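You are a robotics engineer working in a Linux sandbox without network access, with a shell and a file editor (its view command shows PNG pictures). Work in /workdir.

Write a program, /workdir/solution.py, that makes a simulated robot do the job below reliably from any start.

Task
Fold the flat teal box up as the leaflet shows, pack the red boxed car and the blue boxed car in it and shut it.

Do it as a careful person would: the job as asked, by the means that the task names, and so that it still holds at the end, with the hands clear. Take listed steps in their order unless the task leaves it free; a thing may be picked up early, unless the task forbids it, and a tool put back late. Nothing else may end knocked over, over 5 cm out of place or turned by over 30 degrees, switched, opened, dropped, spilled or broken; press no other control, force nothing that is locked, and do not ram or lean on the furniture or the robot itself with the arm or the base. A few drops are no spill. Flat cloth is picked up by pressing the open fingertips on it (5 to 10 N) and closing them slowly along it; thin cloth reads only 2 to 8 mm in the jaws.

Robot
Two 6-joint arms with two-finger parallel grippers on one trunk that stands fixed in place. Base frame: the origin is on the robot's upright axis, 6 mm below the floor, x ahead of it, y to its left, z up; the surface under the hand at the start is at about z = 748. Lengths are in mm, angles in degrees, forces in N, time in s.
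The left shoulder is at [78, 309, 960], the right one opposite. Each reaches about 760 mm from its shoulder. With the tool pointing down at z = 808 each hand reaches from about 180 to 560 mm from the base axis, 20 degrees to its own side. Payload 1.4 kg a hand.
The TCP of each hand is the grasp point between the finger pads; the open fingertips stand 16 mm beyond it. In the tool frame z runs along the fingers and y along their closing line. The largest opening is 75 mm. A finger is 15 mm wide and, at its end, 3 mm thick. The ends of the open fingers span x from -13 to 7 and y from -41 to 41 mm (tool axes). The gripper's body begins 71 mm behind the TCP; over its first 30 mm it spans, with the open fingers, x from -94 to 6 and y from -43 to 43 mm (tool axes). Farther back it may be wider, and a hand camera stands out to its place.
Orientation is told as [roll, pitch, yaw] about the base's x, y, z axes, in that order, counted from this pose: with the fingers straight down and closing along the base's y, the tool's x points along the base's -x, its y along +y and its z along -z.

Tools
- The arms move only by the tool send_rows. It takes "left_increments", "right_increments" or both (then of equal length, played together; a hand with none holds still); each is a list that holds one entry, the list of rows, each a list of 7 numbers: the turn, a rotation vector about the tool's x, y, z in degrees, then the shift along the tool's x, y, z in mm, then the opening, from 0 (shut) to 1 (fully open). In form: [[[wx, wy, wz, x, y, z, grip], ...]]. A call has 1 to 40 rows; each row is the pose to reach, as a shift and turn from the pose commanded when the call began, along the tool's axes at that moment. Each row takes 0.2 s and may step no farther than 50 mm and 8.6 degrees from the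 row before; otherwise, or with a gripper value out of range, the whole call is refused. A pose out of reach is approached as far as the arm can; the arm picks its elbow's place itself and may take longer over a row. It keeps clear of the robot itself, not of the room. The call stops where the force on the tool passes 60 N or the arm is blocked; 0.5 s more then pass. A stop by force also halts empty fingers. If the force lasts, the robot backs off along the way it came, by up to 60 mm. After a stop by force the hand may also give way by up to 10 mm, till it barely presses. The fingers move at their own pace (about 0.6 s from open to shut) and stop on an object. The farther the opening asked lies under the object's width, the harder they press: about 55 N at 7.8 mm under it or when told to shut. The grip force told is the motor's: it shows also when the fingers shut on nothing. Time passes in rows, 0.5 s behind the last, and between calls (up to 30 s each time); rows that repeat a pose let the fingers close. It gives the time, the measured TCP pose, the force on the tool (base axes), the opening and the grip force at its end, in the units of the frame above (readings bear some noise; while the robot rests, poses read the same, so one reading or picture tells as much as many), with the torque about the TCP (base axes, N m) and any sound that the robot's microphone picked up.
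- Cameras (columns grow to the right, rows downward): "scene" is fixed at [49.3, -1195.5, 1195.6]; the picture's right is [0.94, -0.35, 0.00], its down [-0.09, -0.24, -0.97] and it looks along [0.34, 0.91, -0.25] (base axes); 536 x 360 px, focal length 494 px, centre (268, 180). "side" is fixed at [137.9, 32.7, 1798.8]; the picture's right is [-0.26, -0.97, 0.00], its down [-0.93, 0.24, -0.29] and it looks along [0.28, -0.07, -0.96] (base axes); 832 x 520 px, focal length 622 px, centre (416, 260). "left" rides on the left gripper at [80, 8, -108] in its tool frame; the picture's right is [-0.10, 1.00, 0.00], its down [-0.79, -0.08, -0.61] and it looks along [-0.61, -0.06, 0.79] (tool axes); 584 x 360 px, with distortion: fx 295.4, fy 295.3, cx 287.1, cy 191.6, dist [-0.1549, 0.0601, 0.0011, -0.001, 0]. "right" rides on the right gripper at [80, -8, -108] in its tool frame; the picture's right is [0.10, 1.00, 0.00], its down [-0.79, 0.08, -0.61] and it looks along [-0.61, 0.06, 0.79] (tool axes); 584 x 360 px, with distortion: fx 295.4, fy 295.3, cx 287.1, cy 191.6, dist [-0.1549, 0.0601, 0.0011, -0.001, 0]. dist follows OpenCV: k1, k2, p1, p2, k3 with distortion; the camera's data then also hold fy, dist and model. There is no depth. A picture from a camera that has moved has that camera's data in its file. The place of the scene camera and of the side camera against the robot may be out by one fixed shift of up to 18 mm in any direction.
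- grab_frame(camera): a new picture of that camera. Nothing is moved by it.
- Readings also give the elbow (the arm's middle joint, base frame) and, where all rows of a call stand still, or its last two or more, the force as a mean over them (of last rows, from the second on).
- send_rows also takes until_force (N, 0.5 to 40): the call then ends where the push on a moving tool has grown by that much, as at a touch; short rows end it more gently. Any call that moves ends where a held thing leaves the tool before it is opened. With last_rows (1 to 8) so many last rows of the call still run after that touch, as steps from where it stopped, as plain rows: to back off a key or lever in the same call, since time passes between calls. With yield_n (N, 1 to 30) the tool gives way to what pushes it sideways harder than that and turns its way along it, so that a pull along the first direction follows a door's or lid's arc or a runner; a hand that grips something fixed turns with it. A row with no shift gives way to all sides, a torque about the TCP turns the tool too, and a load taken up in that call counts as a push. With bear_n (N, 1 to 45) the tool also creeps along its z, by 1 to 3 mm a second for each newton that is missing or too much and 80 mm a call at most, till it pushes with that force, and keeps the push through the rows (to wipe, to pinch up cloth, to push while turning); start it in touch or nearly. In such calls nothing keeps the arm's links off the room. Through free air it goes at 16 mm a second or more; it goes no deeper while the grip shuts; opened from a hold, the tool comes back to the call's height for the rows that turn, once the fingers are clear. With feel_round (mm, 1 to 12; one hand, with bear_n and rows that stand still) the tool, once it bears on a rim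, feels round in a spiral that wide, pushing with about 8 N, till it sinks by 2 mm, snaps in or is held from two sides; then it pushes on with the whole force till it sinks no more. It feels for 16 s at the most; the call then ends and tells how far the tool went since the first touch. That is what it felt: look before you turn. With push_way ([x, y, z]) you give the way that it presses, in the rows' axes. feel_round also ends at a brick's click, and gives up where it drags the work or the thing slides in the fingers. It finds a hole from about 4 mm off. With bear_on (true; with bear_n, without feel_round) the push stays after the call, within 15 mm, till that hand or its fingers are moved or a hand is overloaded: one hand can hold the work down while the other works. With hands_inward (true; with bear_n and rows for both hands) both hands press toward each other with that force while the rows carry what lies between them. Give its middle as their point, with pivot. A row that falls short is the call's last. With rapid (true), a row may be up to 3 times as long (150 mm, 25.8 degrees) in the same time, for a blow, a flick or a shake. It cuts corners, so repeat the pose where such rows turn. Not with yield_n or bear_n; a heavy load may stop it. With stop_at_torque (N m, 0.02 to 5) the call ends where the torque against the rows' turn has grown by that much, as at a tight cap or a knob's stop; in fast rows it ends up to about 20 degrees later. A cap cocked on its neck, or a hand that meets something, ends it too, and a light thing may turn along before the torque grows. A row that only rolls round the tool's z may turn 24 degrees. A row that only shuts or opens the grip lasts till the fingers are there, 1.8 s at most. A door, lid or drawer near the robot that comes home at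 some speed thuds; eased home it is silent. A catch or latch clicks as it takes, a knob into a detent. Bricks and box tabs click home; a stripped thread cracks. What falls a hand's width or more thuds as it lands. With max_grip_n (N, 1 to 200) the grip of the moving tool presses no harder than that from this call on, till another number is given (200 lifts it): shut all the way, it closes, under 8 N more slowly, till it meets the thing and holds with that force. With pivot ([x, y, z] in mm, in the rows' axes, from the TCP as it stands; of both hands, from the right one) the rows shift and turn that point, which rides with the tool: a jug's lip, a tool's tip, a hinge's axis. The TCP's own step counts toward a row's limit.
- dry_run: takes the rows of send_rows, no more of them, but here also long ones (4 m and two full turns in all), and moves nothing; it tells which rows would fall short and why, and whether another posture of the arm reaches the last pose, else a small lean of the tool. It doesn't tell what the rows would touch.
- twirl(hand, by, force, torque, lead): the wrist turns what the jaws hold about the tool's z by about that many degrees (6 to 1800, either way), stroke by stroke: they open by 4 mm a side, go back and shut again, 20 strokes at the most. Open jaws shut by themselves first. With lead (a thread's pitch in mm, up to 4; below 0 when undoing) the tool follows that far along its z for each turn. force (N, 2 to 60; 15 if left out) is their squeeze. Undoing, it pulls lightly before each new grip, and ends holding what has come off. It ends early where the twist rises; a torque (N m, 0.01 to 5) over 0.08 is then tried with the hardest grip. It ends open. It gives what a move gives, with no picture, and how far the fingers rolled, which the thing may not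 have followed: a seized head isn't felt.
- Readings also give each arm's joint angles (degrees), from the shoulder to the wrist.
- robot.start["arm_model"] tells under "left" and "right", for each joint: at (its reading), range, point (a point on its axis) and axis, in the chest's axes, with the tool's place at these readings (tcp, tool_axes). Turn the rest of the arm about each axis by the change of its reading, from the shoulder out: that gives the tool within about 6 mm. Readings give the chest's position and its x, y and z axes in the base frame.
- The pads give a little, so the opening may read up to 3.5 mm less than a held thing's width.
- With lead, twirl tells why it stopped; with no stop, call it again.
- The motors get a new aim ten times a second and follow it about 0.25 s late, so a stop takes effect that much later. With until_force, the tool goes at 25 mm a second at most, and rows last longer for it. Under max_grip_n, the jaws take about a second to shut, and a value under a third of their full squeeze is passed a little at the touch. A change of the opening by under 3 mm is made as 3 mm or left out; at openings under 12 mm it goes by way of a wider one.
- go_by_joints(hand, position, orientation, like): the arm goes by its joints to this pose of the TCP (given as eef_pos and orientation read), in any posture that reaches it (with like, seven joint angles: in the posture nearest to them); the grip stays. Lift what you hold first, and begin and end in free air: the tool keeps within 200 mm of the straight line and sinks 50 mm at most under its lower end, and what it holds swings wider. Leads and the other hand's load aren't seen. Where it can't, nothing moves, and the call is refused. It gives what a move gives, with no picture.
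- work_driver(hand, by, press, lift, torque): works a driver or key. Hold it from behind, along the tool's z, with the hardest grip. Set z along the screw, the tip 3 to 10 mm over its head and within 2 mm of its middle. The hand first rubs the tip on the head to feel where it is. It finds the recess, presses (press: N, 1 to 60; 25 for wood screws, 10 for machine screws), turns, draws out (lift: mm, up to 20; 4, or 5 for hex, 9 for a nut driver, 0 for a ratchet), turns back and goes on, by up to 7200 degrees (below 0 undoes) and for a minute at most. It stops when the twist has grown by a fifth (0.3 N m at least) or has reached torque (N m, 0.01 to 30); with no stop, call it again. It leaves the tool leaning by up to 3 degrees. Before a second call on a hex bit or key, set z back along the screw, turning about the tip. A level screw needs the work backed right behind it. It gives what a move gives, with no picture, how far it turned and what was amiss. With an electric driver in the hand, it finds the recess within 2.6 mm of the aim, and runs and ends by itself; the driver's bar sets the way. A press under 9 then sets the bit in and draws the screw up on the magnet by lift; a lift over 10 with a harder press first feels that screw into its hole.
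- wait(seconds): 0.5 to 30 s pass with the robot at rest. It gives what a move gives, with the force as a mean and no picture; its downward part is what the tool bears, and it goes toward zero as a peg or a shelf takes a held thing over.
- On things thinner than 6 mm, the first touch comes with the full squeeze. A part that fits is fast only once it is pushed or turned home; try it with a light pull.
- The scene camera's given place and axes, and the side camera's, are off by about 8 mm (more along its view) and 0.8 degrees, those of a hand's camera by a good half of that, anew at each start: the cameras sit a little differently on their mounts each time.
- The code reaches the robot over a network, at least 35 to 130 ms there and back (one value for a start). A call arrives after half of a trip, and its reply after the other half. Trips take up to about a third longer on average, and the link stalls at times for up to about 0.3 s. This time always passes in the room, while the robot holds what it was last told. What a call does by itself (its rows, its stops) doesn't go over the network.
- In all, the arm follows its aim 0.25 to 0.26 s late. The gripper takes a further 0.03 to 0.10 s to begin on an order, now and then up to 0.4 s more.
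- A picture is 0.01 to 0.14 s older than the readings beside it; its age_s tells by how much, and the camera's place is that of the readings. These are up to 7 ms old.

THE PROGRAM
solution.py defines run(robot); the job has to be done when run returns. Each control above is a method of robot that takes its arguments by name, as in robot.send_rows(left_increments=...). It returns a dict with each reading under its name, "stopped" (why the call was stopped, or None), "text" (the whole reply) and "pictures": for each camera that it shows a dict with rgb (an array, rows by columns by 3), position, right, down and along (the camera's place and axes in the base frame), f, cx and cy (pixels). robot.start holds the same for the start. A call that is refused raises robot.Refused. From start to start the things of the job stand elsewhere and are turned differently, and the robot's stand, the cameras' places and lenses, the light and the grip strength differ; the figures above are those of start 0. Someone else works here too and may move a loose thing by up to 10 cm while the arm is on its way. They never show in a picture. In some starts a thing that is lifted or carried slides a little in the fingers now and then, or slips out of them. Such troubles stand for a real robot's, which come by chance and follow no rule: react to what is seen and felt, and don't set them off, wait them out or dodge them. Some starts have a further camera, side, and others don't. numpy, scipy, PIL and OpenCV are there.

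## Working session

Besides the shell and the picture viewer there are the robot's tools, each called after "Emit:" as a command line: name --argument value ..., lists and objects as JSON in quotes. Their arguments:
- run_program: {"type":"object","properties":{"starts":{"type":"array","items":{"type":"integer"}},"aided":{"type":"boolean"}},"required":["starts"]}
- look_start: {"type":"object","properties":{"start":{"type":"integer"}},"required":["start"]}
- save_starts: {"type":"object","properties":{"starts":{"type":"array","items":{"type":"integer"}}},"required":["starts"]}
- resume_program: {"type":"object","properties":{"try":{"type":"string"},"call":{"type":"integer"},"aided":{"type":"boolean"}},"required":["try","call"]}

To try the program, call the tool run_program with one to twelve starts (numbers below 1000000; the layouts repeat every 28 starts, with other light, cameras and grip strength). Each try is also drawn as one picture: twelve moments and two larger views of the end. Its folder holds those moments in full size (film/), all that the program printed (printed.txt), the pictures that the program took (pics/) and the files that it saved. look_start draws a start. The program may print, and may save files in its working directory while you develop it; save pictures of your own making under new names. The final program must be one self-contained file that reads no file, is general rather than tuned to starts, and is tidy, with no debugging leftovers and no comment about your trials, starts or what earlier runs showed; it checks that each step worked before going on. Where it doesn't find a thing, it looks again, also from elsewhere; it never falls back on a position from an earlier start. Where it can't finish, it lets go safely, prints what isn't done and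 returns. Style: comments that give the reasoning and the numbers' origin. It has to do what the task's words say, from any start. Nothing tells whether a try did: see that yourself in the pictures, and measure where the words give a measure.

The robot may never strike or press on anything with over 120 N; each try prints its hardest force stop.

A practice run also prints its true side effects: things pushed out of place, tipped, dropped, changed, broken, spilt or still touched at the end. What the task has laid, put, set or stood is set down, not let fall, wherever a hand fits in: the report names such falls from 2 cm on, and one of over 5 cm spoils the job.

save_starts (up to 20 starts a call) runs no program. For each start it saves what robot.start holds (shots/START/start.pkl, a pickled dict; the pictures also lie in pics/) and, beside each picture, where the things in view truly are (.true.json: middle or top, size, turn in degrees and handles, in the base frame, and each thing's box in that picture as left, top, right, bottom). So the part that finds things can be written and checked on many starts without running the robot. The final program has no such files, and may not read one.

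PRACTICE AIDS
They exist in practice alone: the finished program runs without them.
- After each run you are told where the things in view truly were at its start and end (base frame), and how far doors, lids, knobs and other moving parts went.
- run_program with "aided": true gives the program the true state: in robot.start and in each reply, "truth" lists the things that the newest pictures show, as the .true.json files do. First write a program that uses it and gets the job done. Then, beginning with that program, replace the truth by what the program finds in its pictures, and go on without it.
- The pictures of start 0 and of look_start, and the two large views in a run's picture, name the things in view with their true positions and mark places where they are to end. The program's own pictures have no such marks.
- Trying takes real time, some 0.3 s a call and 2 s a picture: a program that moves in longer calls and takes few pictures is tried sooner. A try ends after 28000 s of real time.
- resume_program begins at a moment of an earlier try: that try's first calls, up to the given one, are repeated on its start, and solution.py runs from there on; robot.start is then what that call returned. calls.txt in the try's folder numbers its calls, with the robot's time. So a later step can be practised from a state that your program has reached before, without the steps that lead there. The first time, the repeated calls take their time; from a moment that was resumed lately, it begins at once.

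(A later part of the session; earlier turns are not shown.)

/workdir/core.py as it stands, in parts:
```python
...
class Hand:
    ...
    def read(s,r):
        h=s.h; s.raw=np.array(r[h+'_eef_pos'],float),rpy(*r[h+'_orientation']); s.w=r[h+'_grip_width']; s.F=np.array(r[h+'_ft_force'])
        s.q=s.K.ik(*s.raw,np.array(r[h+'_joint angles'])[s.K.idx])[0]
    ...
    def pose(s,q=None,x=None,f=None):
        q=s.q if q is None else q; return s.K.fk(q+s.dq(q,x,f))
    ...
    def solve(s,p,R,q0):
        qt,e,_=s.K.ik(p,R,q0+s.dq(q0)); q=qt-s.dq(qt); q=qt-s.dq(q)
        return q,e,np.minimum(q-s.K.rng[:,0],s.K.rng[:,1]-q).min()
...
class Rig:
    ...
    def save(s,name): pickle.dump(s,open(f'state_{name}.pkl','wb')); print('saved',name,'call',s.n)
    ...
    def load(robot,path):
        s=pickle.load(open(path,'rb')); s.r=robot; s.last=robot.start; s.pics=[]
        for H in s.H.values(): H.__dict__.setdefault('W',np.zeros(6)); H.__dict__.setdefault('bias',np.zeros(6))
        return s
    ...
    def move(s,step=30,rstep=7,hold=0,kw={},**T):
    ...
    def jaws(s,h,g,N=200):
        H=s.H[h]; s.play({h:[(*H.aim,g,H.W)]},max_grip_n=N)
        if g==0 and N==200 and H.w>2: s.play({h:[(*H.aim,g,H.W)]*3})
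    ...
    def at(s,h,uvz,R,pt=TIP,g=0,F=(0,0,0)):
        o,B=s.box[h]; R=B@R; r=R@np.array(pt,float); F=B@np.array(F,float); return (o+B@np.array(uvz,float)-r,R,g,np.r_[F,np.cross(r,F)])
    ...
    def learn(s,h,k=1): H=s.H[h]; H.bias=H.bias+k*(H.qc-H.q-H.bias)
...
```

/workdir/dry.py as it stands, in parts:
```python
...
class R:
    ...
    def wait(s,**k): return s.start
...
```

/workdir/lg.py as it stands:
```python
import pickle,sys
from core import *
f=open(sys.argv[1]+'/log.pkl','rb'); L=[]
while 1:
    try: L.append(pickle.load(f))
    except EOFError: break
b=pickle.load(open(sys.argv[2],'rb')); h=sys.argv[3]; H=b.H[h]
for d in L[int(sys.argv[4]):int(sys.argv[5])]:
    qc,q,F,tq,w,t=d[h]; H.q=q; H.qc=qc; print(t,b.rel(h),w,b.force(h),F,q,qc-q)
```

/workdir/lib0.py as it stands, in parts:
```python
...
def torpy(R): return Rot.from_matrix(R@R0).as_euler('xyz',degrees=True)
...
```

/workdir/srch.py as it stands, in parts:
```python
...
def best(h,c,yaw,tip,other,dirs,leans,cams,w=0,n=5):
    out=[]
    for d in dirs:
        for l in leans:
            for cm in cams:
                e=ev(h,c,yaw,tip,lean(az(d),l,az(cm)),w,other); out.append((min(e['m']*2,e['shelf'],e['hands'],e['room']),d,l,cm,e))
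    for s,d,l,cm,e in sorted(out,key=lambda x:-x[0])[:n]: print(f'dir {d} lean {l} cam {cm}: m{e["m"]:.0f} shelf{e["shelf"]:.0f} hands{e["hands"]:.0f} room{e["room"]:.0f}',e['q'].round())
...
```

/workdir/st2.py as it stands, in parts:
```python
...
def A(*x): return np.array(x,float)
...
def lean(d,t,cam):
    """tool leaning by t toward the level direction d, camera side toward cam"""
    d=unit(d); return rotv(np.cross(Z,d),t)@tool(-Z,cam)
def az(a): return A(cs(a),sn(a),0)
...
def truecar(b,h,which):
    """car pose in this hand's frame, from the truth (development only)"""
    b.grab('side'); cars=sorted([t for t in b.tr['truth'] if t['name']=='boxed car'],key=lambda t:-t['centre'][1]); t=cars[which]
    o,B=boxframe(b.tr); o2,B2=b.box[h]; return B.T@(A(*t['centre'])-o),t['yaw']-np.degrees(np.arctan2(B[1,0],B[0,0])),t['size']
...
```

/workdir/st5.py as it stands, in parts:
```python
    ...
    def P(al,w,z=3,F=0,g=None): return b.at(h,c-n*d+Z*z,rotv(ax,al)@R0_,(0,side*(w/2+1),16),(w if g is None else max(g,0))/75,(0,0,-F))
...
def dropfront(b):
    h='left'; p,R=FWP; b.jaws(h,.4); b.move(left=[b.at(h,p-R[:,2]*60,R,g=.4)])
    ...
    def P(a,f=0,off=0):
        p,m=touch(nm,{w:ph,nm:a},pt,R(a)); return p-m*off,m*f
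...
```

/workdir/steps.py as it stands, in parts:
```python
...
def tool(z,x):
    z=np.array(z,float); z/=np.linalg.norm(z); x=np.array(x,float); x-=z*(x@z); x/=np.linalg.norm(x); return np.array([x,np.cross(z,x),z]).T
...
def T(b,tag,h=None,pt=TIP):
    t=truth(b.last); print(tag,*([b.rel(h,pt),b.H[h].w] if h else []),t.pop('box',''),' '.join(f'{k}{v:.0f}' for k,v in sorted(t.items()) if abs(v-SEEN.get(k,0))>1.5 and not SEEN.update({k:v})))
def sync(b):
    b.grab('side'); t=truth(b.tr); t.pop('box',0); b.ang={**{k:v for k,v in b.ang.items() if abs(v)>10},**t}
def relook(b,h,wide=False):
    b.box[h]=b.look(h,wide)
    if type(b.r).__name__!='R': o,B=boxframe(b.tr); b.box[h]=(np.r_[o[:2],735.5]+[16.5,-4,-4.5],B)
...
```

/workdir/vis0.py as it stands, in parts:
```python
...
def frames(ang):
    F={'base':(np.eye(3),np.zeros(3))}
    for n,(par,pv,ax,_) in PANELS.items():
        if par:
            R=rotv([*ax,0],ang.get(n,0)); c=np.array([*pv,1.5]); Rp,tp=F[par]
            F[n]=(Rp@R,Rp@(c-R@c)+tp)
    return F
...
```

Emit:
resume_program --try "041_start6" --call 373 --aided true

```text
start 6: the program ran to its end; ended at 845 s after 49 calls; force stops 0; side effects: car box front is still touched; car box inner is still touched; car box lid is still touched; car box left side is still touched; picture: runs/042_start6/film.png
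truly, at the start (base frame, mm): flat teal box middle [438.0, -33.0, 737.0], turned -83.0 degrees; boxed car middle [379.0, 178.0, 750.0], turned -63.0 degrees; flat teal box inside top [440.0, -33.0, 738.0], turned -83.0 degrees; boxed car middle [303.0, -311.0, 751.0], turned -69.0 degrees; carburetor middle [279.0, -494.0, 747.0], turned -96.0 degrees; block battery middle [338.0, 425.0, 745.0], turned -96.0 degrees; knurled top nut middle [337.0, 501.0, 746.0], turned 174.0 degrees; battery cover middle [329.0, 346.0, 747.0], turned -96.0 degrees; crank pulley middle [293.0, -415.0, 744.0], turned -96.0 degrees; square mast middle [473.0, 370.0, 815.0], turned -96.0 degrees; white lamp pod middle [344.0, 591.0, 747.0], turned -96.0 degrees; finned valve cover middle [388.0, -506.0, 745.0], turned -96.0 degrees; intake manifold middle [402.0, -427.0, 746.0], turned -96.0 degrees; start tree base middle [487.0, 539.0, 754.0], turned -96.0 degrees; model engine leaflet middle [551.0, -656.0, 868.0], turned -96.0 degrees
truly, at the end (base frame, mm): flat teal box middle [296.0, 81.0, 738.0], turned -149.0 degrees; boxed car middle [487.0, 216.0, 750.0], turned 0.0 degrees; flat teal box inside top [297.0, 80.0, 739.0], turned -149.0 degrees; boxed car middle [303.0, -311.0, 751.0], turned -69.0 degrees; flat teal box lid middle [328.0, 29.0, 846.0], turned to 9.3 degrees (shut 90.0, open 0.0); flat teal box front wall middle [260.0, 141.0, 758.0], turned to 89.4 degrees (shut 90.0, open 0.0); flat teal box inner wall middle [264.0, 135.0, 758.0], turned to 90.2 degrees (shut 90.0, open 0.0); flat teal box wall top middle [262.0, 138.0, 780.0], turned to 90.5 degrees (shut 90.0, open 0.0); flat teal box lid flap middle [315.0, 51.0, 907.0], turned to 89.7 degrees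 (shut 90.0, open 0.0); flat teal box right lid wing middle [259.0, 5.0, 846.0], turned to 92.0 degrees (shut 90.0, open 0.0); flat teal box left lid wing middle [379.0, 78.0, 846.0], turned to 100.9 degrees (shut 90.0, open 0.0); flat teal box right front ear middle [219.0, 112.0, 759.0], turned to 89.5 degrees (shut 90.0, open 0.0); flat teal box left side middle [362.0, 121.0, 760.0], turned to 89.1 degrees (shut 90.0, open 0.0); flat teal box back wall middle [332.0, 21.0, 761.0], turned to 87.4 degrees (shut 90.0, open 0.0); flat teal box right back ear middle [285.0, -2.0, 761.0], turned to 89.3 degrees (shut 90.0, open 0.0); flat teal box left back ear middle [375.0, 52.0, 761.0], turned to 89.3 degrees (shut 90.0, open 0.0)
truly, parts that move: flat teal box lid flap turns from 90 (shut) to 0 (open) degrees: 94.7 at the start, 89.7 to 94.7 on the way, 89.7 at the end; flat teal box lid turns from 90 (shut) to 0 (open) degrees: 0 at the start, -0.2 to 14.1 on the way, 9.3 at the end; flat teal box left lid wing turns from 90 (shut) to 0 (open) degrees: 101 at the start, 100.9 to 101 on the way, 100.9 at the end; flat teal box right lid wing turns from 90 (shut) to 0 (open) degrees: 92.1 at the start, 92 to 92.1 on the way, 92 at the end; flat teal box wall top turns from 90 (shut) to 0 (open) degrees: 89.4 at the start, 89.4 to 91.6 on the way, 90.5 at the end; flat teal box front wall turns from 90 (shut) to 0 (open) degrees: 89.3 at the start, 89.3 to 89.6 on the way, 89.4 at the end; flat teal box inner wall turns from 90 (shut) to 0 (open) degrees: 89.7 at the start, 88.9 to 90.4 on the way, 90.2 at the end; flat teal box left front ear turns from 90 (shut) to 0 (open) degrees: 89.5 at the start, 89.5 to 89.6 on the way, 89.5 at the end
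ear 90 [ 73.1 -36.8  22.1] [ 60.9 -37.7  15.5] 0.0 [291.0, 88.0, 737.0, -60.0, 0] FL90 FW89 IW89 LBE77 LS89 LW101 RBE105 RS89 RW92 WT90
ear 150 [ 34.8 -50.1  21.9] [ 35.6 -54.9  16.3] 0.0 [291.0, 88.0, 737.0, -60.0, 0] RBE149
free [291.0, 88.0, 737.0, -60.0, 0] RBE88
ear 90 [72.8 36.8 22.1] [62.6 37.2 17.3] 0.0 [291.0, 88.0, 737.0, -60.0, 0] LBE103
ear 150 [34.8 50.1 21.9] [37.4 52.1 18.1] 0.0 [291.0, 88.0, 737.0, -60.0, 0] LBE144
free [291.0, 88.0, 737.0, -60.0, 0] LBE84
saved be call 402
pinched [-57.9  25.8  17.4] 8.8 [297.0, 81.0, 737.0, -59.0, 0] 
tipped [-62.4  26.3  17.4] 8.8 [295.0, 83.0, 754.0, -59.0, 14] LFE90 RFE90
under [219.   -0.9  13.7] 0.0 [295.0, 83.0, 754.0, -59.0, 14] 
down [219.1  -1.6  13. ] 0.0 [296.0, 81.0, 738.0, -59.0, 1] BW7 LID6
25 [198.2   0.   73.7] [203.   -1.3  67.6] 0.0 [296.0, 81.0, 738.0, -59.0, 1] BW19 LID13
45 [159.7   0.  105.5] [165.    0.  102.7] 0.0 [296.0, 81.0, 738.0, -59.0, 1] BW37
70 [105.2   0.  124.2] [109.5  -0.4 120.4] 0.0 [296.0, 81.0, 738.0, -59.0, 1] BW62
92 [ 58.3   0.  118.9] [ 61.5  -0.9 119.9] 0.0 [296.0, 81.0, 738.0, -59.0, 1] BW87 LID9 RBE89
saved up call 422
```

```bash
cd /workdir && cat >> st5.py <<'EOF'
def lidface(bw,ld,s,v0=0):
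    Rp,tp=frames({'BW':bw,'LID':ld})['LID']; return Rp@A(112.1+s,v0,-2.2)+tp,Rp[:,2]
def lidpose(b,bw,ld,s,l,f=1):
    t,n=lidface(bw,ld,s); return b.at('right',t,lean(U,l,-V),F=n*f)
def packcar(b,h,c,yaw,v):
    H=b.H[h]; best=None; c2=A(6,v,0)
    for k in (0,180):
        for k2 in (0,180):
            R1,R2=tool(-Z,az(yaw+k)),tool(-Z,az(k2)); S=[H.solve(*b.at(h,(*p[:2],60),R)[:2],A(0,30,90,50,90,0)) for p,R in((c,R1),(c2,R2))]; m=min(s[2] if s[1]<1 else -99 for s in S)-abs(S[0][0][5]-S[1][0][5])/10
            if best is None or m>best[0]: best=(m,R1,R2)
    _,R1,R2=best; P=lambda p,z,R,g:b.at(h,(*p[:2],z),R,g=g)
    b.move(**{h:P(c,80,R1,1)},hold=2,kw=dict(max_grip_n=200)); b.learn(h,.7); b.move(**{h:P(c,8,R1,1)},step=15); b.move(**{h:P(c,8,R1,0)},hold=6,kw=dict(max_grip_n=9)); w=H.w
    b.move(**{h:[P(c,70,R1,0),P(c2,70,R2,0)]},step=15,hold=1); b.learn(h,.7); b.move(**{h:P(c2,9,R2,0)},step=8,hold=1); T(b,'set',h); b.jaws(h,(w+10)/75); b.move(**{h:P(c2,80,R2,(w+10)/75)},step=15)
EOF
cat > solution.py <<'EOF'
import sys; sys.path.insert(0,'/workdir')
from st5 import *
def run(robot):
    b=Rig.load(robot,'/workdir/runs/042_start6/state_up.pkl'); sync(b); dry=type(robot).__name__=='R'
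    b.move(right=lidpose(b,92,14,75,18,1.5),step=5,hold=1); T(b,'up','right'); robot.wait(seconds=30); b.n+=1
    b.move(right=[lidpose(b,a,0,s,l,0) for a,s,l in((80,85,28),(60,105,38),(42,125,38),(42,150,20))],step=15); T(b,'rest')
    dropfront(b)
    c,y,_=truecar(b,'left',0) if not dry else (A(-20,230,0),60,0); packcar(b,'left',c,y,31)
    Rs=lean(az(150),20,-V); b.move(left=b.at('left',(-150,30,90),Rs,g=1))
    b.move(right=[b.at('right',(190,-140,130),lean(U,10,-V))])
    c,y,_=truecar(b,'right',1) if not dry else (A(340,-195,0),-10,0); b.move(right=b.at('right',(*c[:2],100),tool(-Z,az(y)),g=1))
    packcar(b,'right',c,y,-31,); b.save('cars')
EOF
python3 - <<'EOF'
s=open('/workdir/st5.py').read()
s=s.replace("[P(c,70,R1,0),P(c2,70,R2,0)]","[P(c,70,R1,0),P(A(6,np.sign(v)*150),70,R2,0),P(c2,70,R2,0)]")
open('/workdir/st5.py','w').write(s)
EOF
python3 dry.py
```

```text
(8,) left k4/5 tip[-20. 230.   8.] q[10. 62. 62. 60. 88.  3.] e0 m28 shelf207 hands231 table86 room4
(9,) left k13/14 tip[-150.   30.   90.] q[ -3.   6. 138.  42.  69.  20.] e0 m37 shelf51 hands334 table134 room-7
(12,) right k26/28 tip[ 340. -195.   80.] q[ -11.   13.  127.   43.   90. -303.] e0 m-185 shelf105 hands421 table158 room52
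dry done
```

```bash
cd /workdir && sed -i 's/tool(-Z,az(y)),g=1/tool(-Z,az(-60)),g=1/' solution.py && sed -i 's/-abs(S\[0\]\[0\]\[5\]-S\[1\]\[0\]\[5\])\/10/-abs(S[0][0][5]-S[1][0][5])\/10-200*(abs((yaw+k-k2+180)%360-180)>90)-abs(S[0][0][5]-H.q[5])\/3/' st5.py && python3 dry.py
```

```text
(8,) left k4/5 tip[-20. 230.   8.] q[10. 62. 62. 60. 88.  3.] e0 m28 shelf207 hands231 table86 room4
(9,) left k13/14 tip[-150.   30.   90.] q[ -3.   6. 138.  42.  69.  20.] e0 m37 shelf51 hands334 table134 room-7
(12,) right k28/37 tip[   6. -135.   70.] q[ 72.  29. 108.  47.  90. -51.] e0 m41 shelf-17 hands89 table148 room199
dry done
```

```bash
cd /workdir && sed -i 's/P(A(6,np.sign(v)\*150),70,R2,0),P(c2,70,R2,0)/*([P(c,175,R1,0),P(c2,175,R2,0)] if v<0 else []),P(c2,70,R2,0)/' st5.py && sed -i "s/b.move(right=\[b.at('right',(190,-140,130),lean(U,10,-V))\])/b.move(right=[b.at('right',(280,-90,130),lean(U,10,-V))])/" solution.py && python3 dry.py
```

```text
(8,) left k4/5 tip[-20. 230.   8.] q[10. 62. 62. 60. 88.  3.] e0 m28 shelf207 hands231 table86 room4
(9,) left k13/14 tip[-150.   30.   90.] q[ -3.   6. 138.  42.  69.  20.] e0 m37 shelf51 hands334 table134 room-7
(12,) right k4/5 tip[ 340. -195.    8.] q[   7.   20.  141.   22.   90. -105.] e0 m13 shelf78 hands408 table86 room-20
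dry done
```

Emit:
resume_program --try "042_start6" --call 422 --aided true

```text
start 6: the program ran to its end; ended at 932 s after 26 calls; force stops 0; side effects: none; picture: runs/043_start6/film.png
truly, at the start (base frame, mm): flat teal box middle [438.0, -33.0, 737.0], turned -83.0 degrees; boxed car middle [379.0, 178.0, 750.0], turned -63.0 degrees; flat teal box inside top [440.0, -33.0, 738.0], turned -83.0 degrees; boxed car middle [303.0, -311.0, 751.0], turned -69.0 degrees; carburetor middle [279.0, -494.0, 747.0], turned -96.0 degrees; block battery middle [338.0, 425.0, 745.0], turned -96.0 degrees; knurled top nut middle [337.0, 501.0, 746.0], turned 174.0 degrees; battery cover middle [329.0, 346.0, 747.0], turned -96.0 degrees; crank pulley middle [293.0, -415.0, 744.0], turned -96.0 degrees; square mast middle [473.0, 370.0, 815.0], turned -96.0 degrees; white lamp pod middle [344.0, 591.0, 747.0], turned -96.0 degrees; finned valve cover middle [388.0, -506.0, 745.0], turned -96.0 degrees; intake manifold middle [402.0, -427.0, 746.0], turned -96.0 degrees; start tree base middle [487.0, 539.0, 754.0], turned -96.0 degrees; model engine leaflet middle [551.0, -656.0, 868.0], turned -96.0 degrees
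truly, at the end (base frame, mm): flat teal box middle [305.0, 87.0, 737.0], turned -148.0 degrees; boxed car middle [340.0, 62.0, 771.0], turned -60.0 degrees; flat teal box inside top [306.0, 85.0, 738.0], turned -148.0 degrees; boxed car middle [269.0, 58.0, 753.0], turned -57.0 degrees; flat teal box right side middle [240.0, 45.0, 758.0], turned to 88.9 degrees (shut 90.0, open 0.0); flat teal box right back ear middle [296.0, 2.0, 759.0], turned to 87.4 degrees (shut 90.0, open 0.0); flat teal box wall top middle [269.0, 142.0, 780.0], turned to 89.1 degrees (shut 90.0, open 0.0); flat teal box right front ear middle [227.0, 116.0, 759.0], turned to 89.5 degrees (shut 90.0, open 0.0); flat teal box inner wall middle [271.0, 139.0, 759.0], turned to 89.9 degrees (shut 90.0, open 0.0); flat teal box front wall middle [267.0, 145.0, 758.0], turned to 89.3 degrees (shut 90.0, open 0.0); flat teal box back wall middle [350.0, 15.0, 751.0], turned to 42.4 degrees (shut 90.0, open 0.0); flat teal box left back ear middle [385.0, 58.0, 759.0], turned to 84.9 degrees (shut 90.0, open 0.0); flat teal box right lid wing middle [319.0, -69.0, 823.0], turned to 92.0 degrees (shut 90.0, open 0.0); flat teal box left side middle [369.0, 128.0, 758.0], turned to 89.0 degrees (shut 90.0, open 0.0); flat teal box lid middle [384.0, -39.0, 809.0], turned to -0.2 degrees (shut 90.0, open 0.0); battery cover middle [329.0, 346.0, 747.0], turned -96.0 degrees
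truly, parts that move: flat teal box right back ear turns from 90 (shut) to 0 (open) degrees: 78.7 at the start, 78.7 to 149.1 on the way, 87.4 at the end; flat teal box lid flap turns from 90 (shut) to 0 (open) degrees: 94.5 at the start, 89.7 to 94.5 on the way, 89.7 at the end; flat teal box right lid wing turns from 90 (shut) to 0 (open) degrees: 92.1 at the start, 92 to 92.1 on the way, 92 at the end; flat teal box lid turns from 90 (shut) to 0 (open) degrees: 0 at the start, -0.2 to 14.1 on the way, -0.2 at the end; flat teal box back wall turns from 90 (shut) to 0 (open) degrees: -0 at the start, -0.4 to 90.6 on the way, 42.4 at the end; flat teal box right side turns from 90 (shut) to 0 (open) degrees: 89.1 at the start, 88.9 to 89.1 on the way, 88.9 at the end; flat teal box left back ear turns from 90 (shut) to 0 (open) degrees: 76.7 at the start, 76.6 to 144.2 on the way, 84.9 at the end; flat teal box left lid wing turns from 90 (shut) to 0 (open) degrees: 100.9 at the start, 100.9 to 100.9 on the way, 100.9 at the end
up [ 52.8  -0.5 118.7] 0.0 [296.0, 81.0, 738.0, -59.0, 1] BW91 FL90 FW89 IW90 LBE90 LFE90 LID12 LS89 LW101 RBE90 RW92 WT90
rest [296.0, 81.0, 738.0, -59.0, 1] BW47 LBE86 LID1 RS89
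set [30.7 31.1 13.1] 32.9 [307.0, 87.0, 737.0, -58.0, 0] BW42 RBE87
set [  6.  -30.3  12.4] 32.9 [307.0, 87.0, 737.0, -58.0, 0] 
saved cars call 448
```

View /workdir/runs/043_start6/film.png

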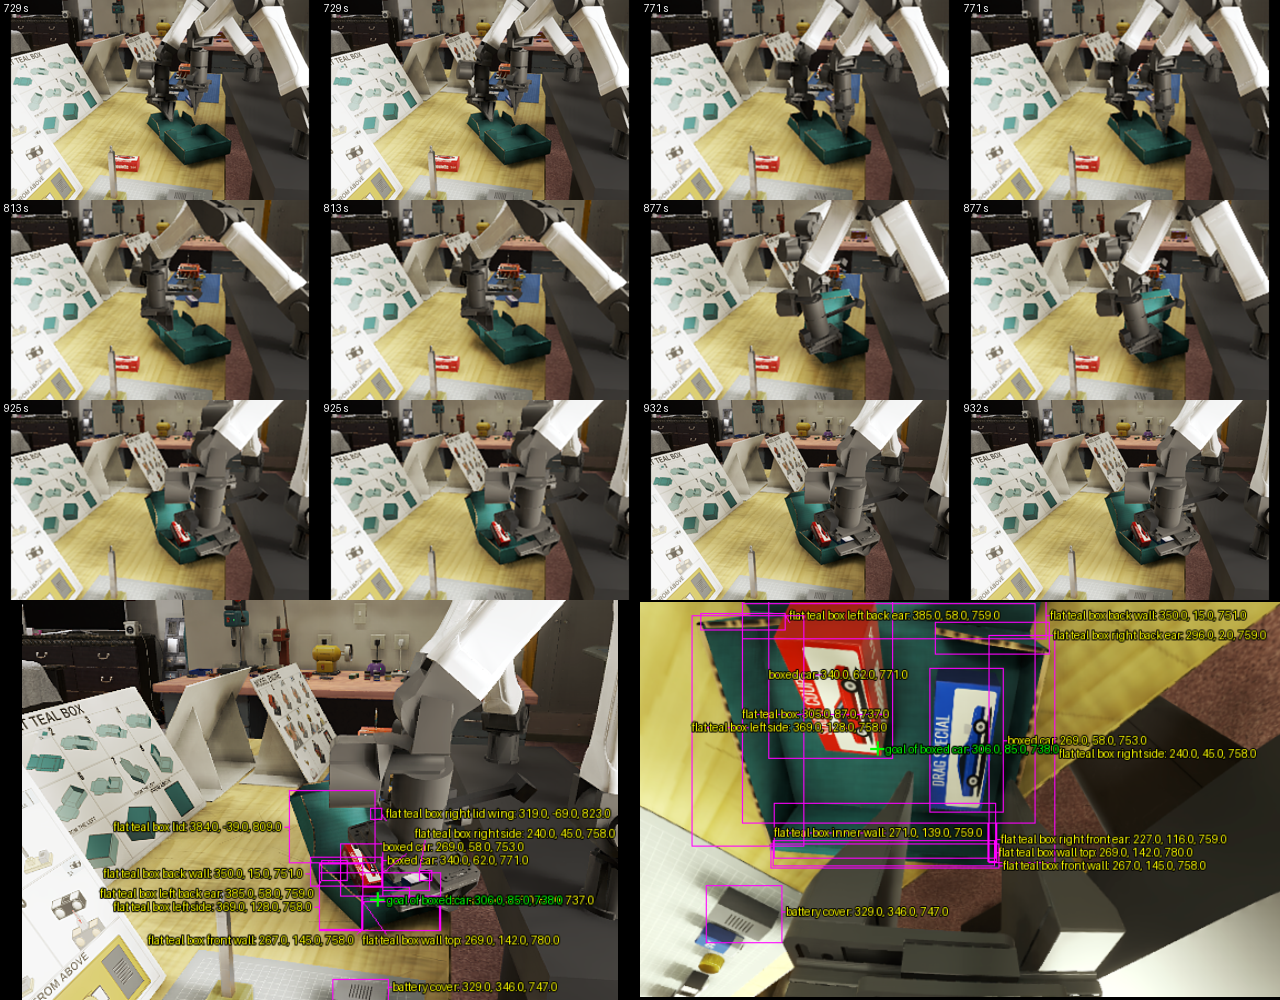

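```bash
cd /workdir && python3 lg.py runs/043_start6 runs/043_start6/state_cars.pkl left 3 14 | cut -c1-150
```

```text
882.5 [-66.4  37.4  77.7] 29.9 [-1.1  0.3 -1. ] [ 4.9 -2.7 -2.8] [ 15.6  28.3 110.8  55.7  77.   38.3] [  5.2   9.1 -16.3   9.5   3.2  -6.7]
885.1 [-58.5 211.9  75.3] 74.9 [ 1.6 -0.2  4.3] [-2.5 -0.1  0. ] [ 7.6 46.7 74.7 63.4 88.8  0.8] [  7.8  17.  -32.1  16.5   2.   -4.8]
886.6 [-32.6 217.9  -0.1] 74.9 [ 1.4 -0.7  4.8] [-6.9  1.3  1.6] [ 9.7 58.7 70.3 55.8 88.9  2. ] [  7.6  16.7 -33.8  18.1   1.6  -4.7]
891.4 [-30.9 218.2  -1. ] 33.3 [ 1.2 -0.7  5. ] [ 0.5 -0.5  1.5] [ 9.8 58.9 70.1 55.6 88.7  2.2] [  7.6  16.6 -33.6  18.3   1.8  -4.8]
896.1 [51.4 31.6 73.7] 33.3 [-0.4  0.3 -1.6] [ 2.8 -2.1 -0.6] [ 41.2  42.2  83.1  59.5  89.1 -25.3] [  4.7   5.8 -11.3   6.8   1.5  -7.8]
898.5 [30.7 31.1 13.1] 32.9 [-1.   0.7 -4.2] [-1.4  0.7  2. ] [ 40.2  44.2  95.1  44.8  88.7 -26.4] [ 4.1  5.3 -8.8  5.3  1.4 -8.4]
899.4 [31.2 31.2 11.9] 43.0 [-1.2  0.7 -3.3] [-0.2  0.2  2. ] [ 40.2  44.1  95.6  44.   88.6 -26.4] [ 4.1  5.4 -9.3  6.1  1.5 -8.4]
901.0 [23.6 30.5 82.3] 43.0 [-0.7  0.5 -2.9] [-0.2  0.1 -1.9] [ 40.   35.9  92.   57.   88.7 -26.7] [  4.3   5.2 -10.1   6.1   1.4  -8.1]
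904.4 [-153.2   35.    99.4] 73.1 [  4.5  -3.5 -11. ] [ 3.3 -0.8 -0.4] [ -4.5   3.6 137.8  43.1  68.4  18.5] [  6.8  11.  -15.8   7.6   1.9  -5.4]
905.8 [-153.3   34.7   99.3] 73.1 [  4.5  -3.5 -10.9] [ 2.1 -0.4 -0.5] [ -4.4   3.6 137.8  43.2  68.5  18.7] [  6.8  11.  -15.8   7.6   1.9  -5.6]
907.5 [-153.3   34.7   99.3] 73.1 [  4.5  -3.5 -11. ] [ 1.4  0.2 -0.2] [ -4.4   3.6 137.8  43.2  68.5  18.6] [  6.7  10.9 -15.8   7.6   1.9  -5.5]
```

```bash
cd /workdir && cat >> st5.py <<'EOF'
def resync(b,h):
    H=b.H[h]; H.bias=np.zeros(6); H.W=np.zeros(6)
    if type(b.r).__name__=='R': H.qc=H.q; return
    p,R=H.raw; q=H.q.copy(); t0=b.last['t']
    b.last=b.r.go_by_joints(hand=h,position=[float(x) for x in p],orientation=[float(x) for x in torpy(R)],like=list(b.last[h+'_joint angles'])); b.n+=1
    for G in b.H.values(): G.read(b.last)
    H.cmd=(p,R); H.qc=q; H.aim=H.pose(q); print('resync',h,b.last['t']-t0,H.qc-H.q,b.last['stopped'])
def shut(b):
    h='right'; Rs=lean(az(160),22,-V); bw=b.ang['BW']
    b.move(left=b.at('left',(-100,10,80),Rs,g=1),right=[b.at(h,(280,-30,170),lean(U,15,-V),g=1)],hold=2); b.learn('left',.7); b.learn(h,.7); relook(b,'left'); relook(b,h); b.jaws('left',0); b.jaws(h,0)
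    b.move(left=[b.at('left',(-85,10,25),Rs),b.at('left',(-73,10,25),Rs)],step=10)
    b.move(right=[lidpose(b,bw-6,0,150,30,0),lidpose(b,bw-5,0,115,40,0)],step=15)
    for a,ld,s,l in ((65,0,112,34),(91,10,105,20),(91,30,98,20),(91,50,92,20),(91,65,90,20),(91,75,88,20),(91,83,88,20),(91,92,88,20)):
        b.move(right=lidpose(b,a,ld,s,l,1.3),step=8,hold=1); T(b,f'{a} {ld} {lidface(a,ld,s)[0]}',h)
    b.move(right=lidpose(b,91,92,88,20,8),hold=1); T(b,'pressed',h); b.save('shut')
    b.move(right=[lidpose(b,91,92,88,20,0),lidpose(b,91,40,88,20,0)],step=8); T(b,'off'); b.move(left=b.at('left',(-100,10,80),Rs))
    b.r.wait(seconds=10); b.ang={}; sync(b); print(b.ang)
EOF
cat > solution.py <<'EOF'
import sys; sys.path.insert(0,'/workdir')
from st5 import *
def run(robot):
    b=Rig.load(robot,'/workdir/runs/042_start6/state_up.pkl'); sync(b); dry=type(robot).__name__=='R'
    b.move(right=lidpose(b,92,14,75,18,1.5),step=5,hold=1); T(b,'up','right'); robot.wait(seconds=30); b.n+=1
    b.move(right=[lidpose(b,a,0,s,l,0) for a,s,l in((80,85,28),(60,105,38),(42,125,38),(42,150,20))],step=15); T(b,'rest')
    dropfront(b); resync(b,'left'); resync(b,'right')
    c,y,_=truecar(b,'left',0) if not dry else (A(-20,230,0),60,0); packcar(b,'left',c,y,31)
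    Rs=lean(az(150),20,-V); b.move(left=b.at('left',(-150,30,90),Rs,g=1))
    b.move(right=[b.at('right',(280,-90,130),lean(U,10,-V))])
    c,y,_=truecar(b,'right',1) if not dry else (A(340,-195,0),-10,0); b.move(right=b.at('right',(*c[:2],100),tool(-Z,az(-60)),g=1))
    packcar(b,'right',c,y,-31,); b.move(right=b.at('right',(6,-31,190),tool(-Z,az(-20)),g=1)); b.move(right=b.at('right',(200,-31,190),tool(-Z,-V),g=1));  b.save('cars'); sync(b)
    if dry: b.ang['BW']=45
    shut(b)
EOF
python3 dry.py
```

```text
(8,) left k4/5 tip[-20. 230.   8.] q[10. 62. 62. 60. 88.  3.] e0 m28 shelf207 hands231 table86 room4
(9,) left k13/14 tip[-150.   30.   90.] q[ -3.   6. 138.  42.  69.  20.] e0 m37 shelf51 hands334 table134 room-7
(12,) right k4/5 tip[ 340. -195.    8.] q[   7.   20.  141.   22.   90. -105.] e0 m13 shelf78 hands408 table86 room-20
(14,) left k4/8 tip[-87.  10.  34.] q[ 11.  17. 144.  16.  68.  36.] e0 m31 shelf-3 hands346 table79 room45
dry done
```

```bash
cd /workdir && sed -i 's/Rs=lean(az(160),22,-V); bw/Rs=lean(az(135),24,-V); bw/' st5.py && python3 dry.py
```

```text
(8,) left k4/5 tip[-20. 230.   8.] q[10. 62. 62. 60. 88.  3.] e0 m28 shelf207 hands231 table86 room4
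(9,) left k13/14 tip[-150.   30.   90.] q[ -3.   6. 138.  42.  69.  20.] e0 m37 shelf51 hands334 table134 room-7
(12,) right k4/5 tip[ 340. -195.    8.] q[   7.   20.  141.   22.   90. -105.] e0 m13 shelf78 hands408 table86 room-20
(14,) left k0/5 tip[-133.   23.   87.] q[  1.   9. 136.  41.  68.  24.] e0 m39 shelf51 hands277 table126 room1
dry done
```

Emit:
resume_program --try "042_start6" --call 422 --aided true

```text
start 6: the program ran to its end; ended at 977 s after 51 calls; force stops 0; side effects: car box lid is still touched; picture: runs/044_start6/film.png
truly, at the start (base frame, mm): flat teal box middle [438.0, -33.0, 737.0], turned -83.0 degrees; boxed car middle [379.0, 178.0, 750.0], turned -63.0 degrees; flat teal box inside top [440.0, -33.0, 738.0], turned -83.0 degrees; boxed car middle [303.0, -311.0, 751.0], turned -69.0 degrees; carburetor middle [279.0, -494.0, 747.0], turned -96.0 degrees; block battery middle [338.0, 425.0, 745.0], turned -96.0 degrees; knurled top nut middle [337.0, 501.0, 746.0], turned 174.0 degrees; battery cover middle [329.0, 346.0, 747.0], turned -96.0 degrees; crank pulley middle [293.0, -415.0, 744.0], turned -96.0 degrees; square mast middle [473.0, 370.0, 815.0], turned -96.0 degrees; white lamp pod middle [344.0, 591.0, 747.0], turned -96.0 degrees; finned valve cover middle [388.0, -506.0, 745.0], turned -96.0 degrees; intake manifold middle [402.0, -427.0, 746.0], turned -96.0 degrees; start tree base middle [487.0, 539.0, 754.0], turned -96.0 degrees; model engine leaflet middle [551.0, -656.0, 868.0], turned -96.0 degrees
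truly, at the end (base frame, mm): flat teal box middle [306.0, 82.0, 737.0], turned -153.0 degrees; boxed car middle [331.0, 79.0, 753.0], turned -62.0 degrees; flat teal box inside top [306.0, 81.0, 738.0], turned -153.0 degrees; boxed car middle [267.0, 66.0, 753.0], turned -58.0 degrees; flat teal box lid middle [318.0, 59.0, 821.0], turned to 57.7 degrees (shut 90.0, open 0.0); flat teal box lid flap middle [290.0, 112.0, 849.0], turned to 89.5 degrees (shut 90.0, open 0.0); flat teal box wall top middle [275.0, 141.0, 780.0], turned to 88.9 degrees (shut 90.0, open 0.0); flat teal box front wall middle [274.0, 144.0, 758.0], turned to 89.3 degrees (shut 90.0, open 0.0); flat teal box right lid wing middle [248.0, 37.0, 810.0], turned to 92.0 degrees (shut 90.0, open 0.0); flat teal box inner wall middle [277.0, 138.0, 759.0], turned to 90.1 degrees (shut 90.0, open 0.0); flat teal box left lid wing middle [373.0, 102.0, 811.0], turned to 100.9 degrees (shut 90.0, open 0.0); flat teal box right front ear middle [231.0, 118.0, 759.0], turned to 89.5 degrees (shut 90.0, open 0.0); flat teal box back wall middle [339.0, 18.0, 758.0], turned to 81.9 degrees (shut 90.0, open 0.0); flat teal box right back ear middle [289.0, -1.0, 759.0], turned to 88.8 degrees (shut 90.0, open 0.0); flat teal box right side middle [237.0, 47.0, 758.0], turned to 89.0 degrees (shut 90.0, open 0.0); flat teal box left back ear middle [383.0, 48.0, 758.0], turned to 88.9 degrees (shut 90.0, open 0.0)
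truly, parts that move: flat teal box lid turns from 90 (shut) to 0 (open) degrees: 9.3 at the start, -0.1 to 73.4 on the way, 57.7 at the end; flat teal box front wall turns from 90 (shut) to 0 (open) degrees: 89.4 at the start, 89.3 to 89.4 on the way, 89.3 at the end; flat teal box inner wall turns from 90 (shut) to 0 (open) degrees: 90.2 at the start, 90.1 to 90.2 on the way, 90.1 at the end; flat teal box wall top turns from 90 (shut) to 0 (open) degrees: 90.5 at the start, 88.9 to 90.5 on the way, 88.9 at the end; flat teal box lid flap turns from 90 (shut) to 0 (open) degrees: 89.7 at the start, 89.5 to 89.8 on the way, 89.5 at the end; flat teal box right lid wing turns from 90 (shut) to 0 (open) degrees: 92 at the start, 92 to 92 on the way, 92 at the end; flat teal box left lid wing turns from 90 (shut) to 0 (open) degrees: 100.9 at the start, 100.9 to 100.9 on the way, 100.9 at the end; flat teal box right front ear turns from 90 (shut) to 0 (open) degrees: 89.5 at the start, 89.5 to 89.5 on the way, 89.5 at the end
up [ 52.8  -0.5 118.7] 0.0 [296.0, 81.0, 738.0, -59.0, 1] BW91 FL90 FW89 IW90 LBE90 LID12 LS89 LW101 RBE90 RFE90 RW92 WT90
rest [296.0, 81.0, 738.0, -59.0, 1] BW47 LBE86 LID1 RS89
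resync left 0.7999999999999545 [-0.2 -0.1  0.2 -0.1  0.1 -0. ] None
resync right 0.8000000000000682 [ 0.1 -0.1  0.  -0.   0.1  0.1] None
set [ 8.1 31.9 11.6] 33.7 [305.0, 84.0, 737.0, -62.0, 0] BW44 RBE88 WT89
set [  5.7 -30.2  12.7] 32.8 [305.0, 84.0, 737.0, -62.0, 0] 
saved cars call 452
65 0 [138.    0.  140.3] [132.   -1.9 138.1] 0.0 [306.0, 82.0, 737.0, -63.0, 0] BW64 LFE90
91 10 [ 52.    0.  148.2] [ 49.4  -0.1 148.1] 0.0 [306.0, 82.0, 738.0, -63.0, 1] BW91 LID11
91 30 [ 21.1   0.  130.3] [ 19.7   0.3 133.4] 0.0 [306.0, 82.0, 737.0, -63.0, 0] LID31
91 50 [ -0.7   0.  105.2] [ -2.9   1.5 108.9] 0.0 [306.0, 82.0, 737.0, -63.0, 0] LID51
91 65 [-12.3   0.   84.4] [-14.9   1.9  87.3] 0.0 [306.0, 82.0, 737.0, -63.0, 0] LID66
91 75 [-16.    0.   69.3] [-18.4   2.2  74.7] 0.0 [306.0, 82.0, 737.0, -63.0, 0] LID73
91 83 [-18.7   0.   57.3] [-18.8   2.   74.5] 0.0 [306.0, 82.0, 737.0, -63.0, 0] 
91 92 [-19.6   0.   43.5] [-18.7   1.9  73.7] 0.0 [306.0, 82.0, 737.0, -63.0, 0] 
pressed [-18.    2.   72.4] 0.0 [306.0, 82.0, 737.0, -63.0, 0] 
saved shut call 469
off [306.0, 82.0, 737.0, -63.0, 0] BW82 LID58
{'LID': 57.7, 'FL': 89.5, 'WT': 88.9, 'FW': 89.3, 'RW': 92.0, 'IW': 90.1, 'LFE': 89.5, 'LW': 100.9, 'RFE': 89.5, 'BW': 81.9, 'RBE': 88.8, 'RS': 89.0}
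```

```bash
cd /workdir && cat > solution.py <<'EOF'
import sys; sys.path.insert(0,'/workdir')
from st5 import *
def run(robot):
    b=Rig.load(robot,'/workdir/runs/044_start6/state_shut.pkl'); sync(b); h='right'; Rs=lean(az(150),24,-V)
    b.move(right=lidpose(b,91,66,88,28,1.3),step=8,hold=1); T(b,'eased',h)
    b.move(left=[b.at('left',(-85,35,56),Rs),b.at('left',(-60,35,54),Rs,F=U)],step=8,hold=1); T(b,'poked','left')
    for a,ld,s,l in ((88,78,88,28),(90,85,88,28)):
        b.move(right=lidpose(b,a,ld,s,l,2),step=8,hold=1); T(b,f'{a} {ld} {lidface(a,ld,s)[0]}',h)
    b.move(left=b.at('left',(-100,35,80),Rs))
    for F in (3,8,15): b.move(right=lidpose(b,91,92,88,20,F),hold=1); T(b,'pressed',h)
    b.save('shut')
    b.move(right=[lidpose(b,91,92,88,20,0),b.at(h,(0,0,140),lean(U,20,-V))],step=8); T(b,'off')
    b.r.wait(seconds=10); b.ang={}; sync(b); print(b.ang)
EOF
python3 dry.py
```

```text
dry done
```

Emit:
resume_program --try "044_start6" --call 469 --aided true

```text
start 6: the program ran to its end; ended at 989 s after 12 calls; force stops 0; side effects: car box lid is still touched; picture: runs/045_start6/film.png
truly, at the start (base frame, mm): flat teal box middle [438.0, -33.0, 737.0], turned -83.0 degrees; boxed car middle [379.0, 178.0, 750.0], turned -63.0 degrees; flat teal box inside top [440.0, -33.0, 738.0], turned -83.0 degrees; boxed car middle [303.0, -311.0, 751.0], turned -69.0 degrees; carburetor middle [279.0, -494.0, 747.0], turned -96.0 degrees; block battery middle [338.0, 425.0, 745.0], turned -96.0 degrees; knurled top nut middle [337.0, 501.0, 746.0], turned 174.0 degrees; battery cover middle [329.0, 346.0, 747.0], turned -96.0 degrees; crank pulley middle [293.0, -415.0, 744.0], turned -96.0 degrees; square mast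 middle [473.0, 370.0, 815.0], turned -96.0 degrees; white lamp pod middle [344.0, 591.0, 747.0], turned -96.0 degrees; finned valve cover middle [388.0, -506.0, 745.0], turned -96.0 degrees; intake manifold middle [402.0, -427.0, 746.0], turned -96.0 degrees; start tree base middle [487.0, 539.0, 754.0], turned -96.0 degrees; model engine leaflet middle [551.0, -656.0, 868.0], turned -96.0 degrees
truly, at the end (base frame, mm): flat teal box middle [306.0, 82.0, 737.0], turned -153.0 degrees; boxed car middle [332.0, 79.0, 753.0], turned -63.0 degrees; flat teal box inside top [307.0, 81.0, 738.0], turned -153.0 degrees; boxed car middle [267.0, 65.0, 753.0], turned -58.0 degrees; flat teal box lid flap middle [296.0, 102.0, 855.0], turned to 94.6 degrees (shut 90.0, open 0.0); flat teal box lid middle [322.0, 51.0, 823.0], turned to 60.9 degrees (shut 90.0, open 0.0); flat teal box wall top middle [276.0, 141.0, 780.0], turned to 88.9 degrees (shut 90.0, open 0.0); flat teal box front wall middle [274.0, 144.0, 758.0], turned to 89.3 degrees (shut 90.0, open 0.0); flat teal box inner wall middle [277.0, 137.0, 759.0], turned to 90.1 degrees (shut 90.0, open 0.0); flat teal box right lid wing middle [252.0, 30.0, 814.0], turned to 92.0 degrees (shut 90.0, open 0.0); flat teal box left lid wing middle [377.0, 94.0, 814.0], turned to 100.8 degrees (shut 90.0, open 0.0); flat teal box right front ear middle [232.0, 118.0, 758.0], turned to 89.5 degrees (shut 90.0, open 0.0); flat teal box left side middle [374.0, 117.0, 758.0], turned to 89.6 degrees (shut 90.0, open 0.0); flat teal box right side middle [238.0, 47.0, 758.0], turned to 89.6 degrees (shut 90.0, open 0.0); flat teal box back wall middle [340.0, 16.0, 758.0], turned to 74.6 degrees (shut 90.0, open 0.0);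 flat teal box right back ear middle [290.0, -1.0, 758.0], turned to 88.4 degrees (shut 90.0, open 0.0)
truly, parts that move: flat teal box lid turns from 90 (shut) to 0 (open) degrees: 9.3 at the start, -0.1 to 92.4 on the way, 60.9 at the end; flat teal box front wall turns from 90 (shut) to 0 (open) degrees: 89.4 at the start, 89.3 to 89.4 on the way, 89.3 at the end; flat teal box inner wall turns from 90 (shut) to 0 (open) degrees: 90.2 at the start, 90.1 to 90.2 on the way, 90.1 at the end; flat teal box wall top turns from 90 (shut) to 0 (open) degrees: 90.5 at the start, 88.9 to 90.5 on the way, 88.9 at the end; flat teal box lid flap turns from 90 (shut) to 0 (open) degrees: 89.7 at the start, 89 to 100.3 on the way, 94.6 at the end; flat teal box right lid wing turns from 90 (shut) to 0 (open) degrees: 92 at the start, 92 to 92 on the way, 92 at the end; flat teal box left lid wing turns from 90 (shut) to 0 (open) degrees: 100.9 at the start, 100.8 to 100.9 on the way, 100.8 at the end; flat teal box right front ear turns from 90 (shut) to 0 (open) degrees: 89.5 at the start, 89.5 to 89.5 on the way, 89.5 at the end
eased [-14.7   1.5  78.1] 0.0 [306.0, 82.0, 737.0, -63.0, 0] BW88 FL89 FW89 IW90 LBE89 LID74 LS89 LW101 RBE89 RFE90 RS89 RW92 WT89
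poked [-56.1  36.5  56. ] 0.0 [306.0, 82.0, 737.0, -63.0, 0] FL100
88 78 [-13.8   0.   69.3] [-14.1   1.7  70.8] 0.0 [306.0, 82.0, 737.0, -63.0, 0] FL98 LID78
90 85 [-18.1   0.   55.8] [-16.7   1.   57.3] 0.0 [306.0, 82.0, 737.0, -63.0, 0] FL95 LID88
pressed [-19.    1.1  44.8] 0.0 [306.0, 82.0, 737.0, -63.0, 0] BW91 LBE94 LID92 RBE94
pressed [-18.3   1.4  43.9] 0.0 [306.0, 82.0, 737.0, -63.0, 0] 
pressed [-17.8   1.4  42.9] 0.0 [306.0, 82.0, 737.0, -63.0, 0] 
saved shut call 478
off [306.0, 82.0, 737.0, -63.0, 0] BW75 LBE88 LID61 RBE88
{'FL': 94.6, 'LID': 60.9, 'WT': 88.9, 'FW': 89.3, 'IW': 90.1, 'RW': 92.0, 'LW': 100.8, 'RFE': 89.5, 'LS': 89.6, 'RS': 89.6, 'BW': 74.6, 'RBE': 88.4}
```

```bash
cd /workdir && cat > solution.py <<'EOF'
import sys; sys.path.insert(0,'/workdir')
from st5 import *
import time
def run(robot):
    b=Rig.load(robot,'/workdir/runs/045_start6/state_shut.pkl'); sync(b); h='right'; t=time.time()
    for i in range(10): robot.wait(seconds=30)
    print(time.time()-t)
    for z in (46,52,58,66,76):
        b.move(right=[b.at(h,(-19,0,z),lean(U,20,-V))],step=8,hold=2); T(b,'off',h)
    b.move(right=[b.at(h,(0,0,180),lean(U,20,-V))],step=8); T(b,'off')
    for i in range(3): b.r.wait(seconds=20); b.ang={}; sync(b); print(b.ang['BW'],b.ang['LID'],b.ang.get('FL'))
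EOF
```

```text
(no output)
```

Emit:
resume_program --try "045_start6" --call 478 --aided true

```text
start 6: the program ran to its end; ended at 1352 s after 23 calls; force stops 0; side effects: none; picture: runs/046_start6/film.png
truly, at the start (base frame, mm): flat teal box middle [438.0, -33.0, 737.0], turned -83.0 degrees; boxed car middle [379.0, 178.0, 750.0], turned -63.0 degrees; flat teal box inside top [440.0, -33.0, 738.0], turned -83.0 degrees; boxed car middle [303.0, -311.0, 751.0], turned -69.0 degrees; carburetor middle [279.0, -494.0, 747.0], turned -96.0 degrees; block battery middle [338.0, 425.0, 745.0], turned -96.0 degrees; knurled top nut middle [337.0, 501.0, 746.0], turned 174.0 degrees; battery cover middle [329.0, 346.0, 747.0], turned -96.0 degrees; crank pulley middle [293.0, -415.0, 744.0], turned -96.0 degrees; square mast middle [473.0, 370.0, 815.0], turned -96.0 degrees; white lamp pod middle [344.0, 591.0, 747.0], turned -96.0 degrees; finned valve cover middle [388.0, -506.0, 745.0], turned -96.0 degrees; intake manifold middle [402.0, -427.0, 746.0], turned -96.0 degrees; start tree base middle [487.0, 539.0, 754.0], turned -96.0 degrees; model engine leaflet middle [551.0, -656.0, 868.0], turned -96.0 degrees
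truly, at the end (base frame, mm): flat teal box middle [306.0, 82.0, 737.0], turned -153.0 degrees; boxed car middle [332.0, 79.0, 753.0], turned -63.0 degrees; flat teal box inside top [307.0, 80.0, 738.0], turned -153.0 degrees; boxed car middle [267.0, 65.0, 753.0], turned -58.0 degrees; flat teal box lid flap middle [324.0, 46.0, 886.0], turned to 94.5 degrees (shut 90.0, open 0.0); flat teal box wall top middle [276.0, 141.0, 780.0], turned to 88.8 degrees (shut 90.0, open 0.0); flat teal box front wall middle [274.0, 144.0, 758.0], turned to 89.3 degrees (shut 90.0, open 0.0); flat teal box inner wall middle [277.0, 137.0, 759.0], turned to 90.2 degrees (shut 90.0, open 0.0); flat teal box lid middle [341.0, 14.0, 832.0], turned to 56.1 degrees (shut 90.0, open 0.0); flat teal box right front ear middle [232.0, 118.0, 758.0], turned to 89.5 degrees (shut 90.0, open 0.0); flat teal box right lid wing middle [269.0, -4.0, 829.0], turned to 90.3 degrees (shut 90.0, open 0.0); flat teal box left lid wing middle [395.0, 60.0, 829.0], turned to 100.8 degrees (shut 90.0, open 0.0); flat teal box left side middle [374.0, 117.0, 758.0], turned to 89.7 degrees (shut 90.0, open 0.0); flat teal box right side middle [238.0, 47.0, 758.0], turned to 89.7 degrees (shut 90.0, open 0.0); battery cover middle [329.0, 346.0, 747.0], turned -96.0 degrees; flat teal box back wall middle [344.0, 9.0, 754.0], turned to 51.9 degrees (shut 90.0, open 0.0)
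truly, parts that move: flat teal box wall top turns from 90 (shut) to 0 (open) degrees: 88.9 at the start, 88.8 to 88.9 on the way, 88.8 at the end; flat teal box front wall turns from 90 (shut) to 0 (open) degrees: 89.3 at the start, 89.3 to 89.3 on the way, 89.3 at the end; flat teal box inner wall turns from 90 (shut) to 0 (open) degrees: 90.1 at the start, 90.1 to 90.2 on the way, 90.2 at the end; flat teal box lid turns from 90 (shut) to 0 (open) degrees: 73.4 at the start, 56.1 to 93 on the way, 56.1 at the end; flat teal box lid flap turns from 90 (shut) to 0 (open) degrees: 89.8 at the start, 89 to 105.3 on the way, 94.5 at the end; flat teal box right front ear turns from 90 (shut) to 0 (open) degrees: 89.5 at the start, 89.5 to 89.5 on the way, 89.5 at the end; flat teal box right lid wing turns from 90 (shut) to 0 (open) degrees: 92 at the start, 90.3 to 92 on the way, 90.3 at the end; flat teal box right side turns from 90 (shut) to 0 (open) degrees: 89 at the start, 89 to 89.7 on the way, 89.7 at the end
388.9735610485077
off [-19.5   0.9  44.8] 0.0 [306.0, 82.0, 737.0, -63.0, 0] BW91 FL105 FW89 IW90 LID93 LS90 RFE90 RS90 RW90 WT89
off [-19.7   1.   47.1] 0.0 [306.0, 82.0, 737.0, -63.0, 0] FL95
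off [-19.4   1.   53. ] 0.0 [306.0, 82.0, 737.0, -63.0, 0] LID88
off [-19.   -0.2  61. ] 0.0 [306.0, 82.0, 737.0, -63.0, 0] BW89 LID84
off [-18.3  -1.2  69.4] 0.0 [306.0, 82.0, 737.0, -63.0, 0] BW87 LID81
off [306.0, 82.0, 737.0, -63.0, 0] BW52 LID56
51.9 56.1 94.5
51.9 56.1 94.5
51.9 56.1 94.5
```

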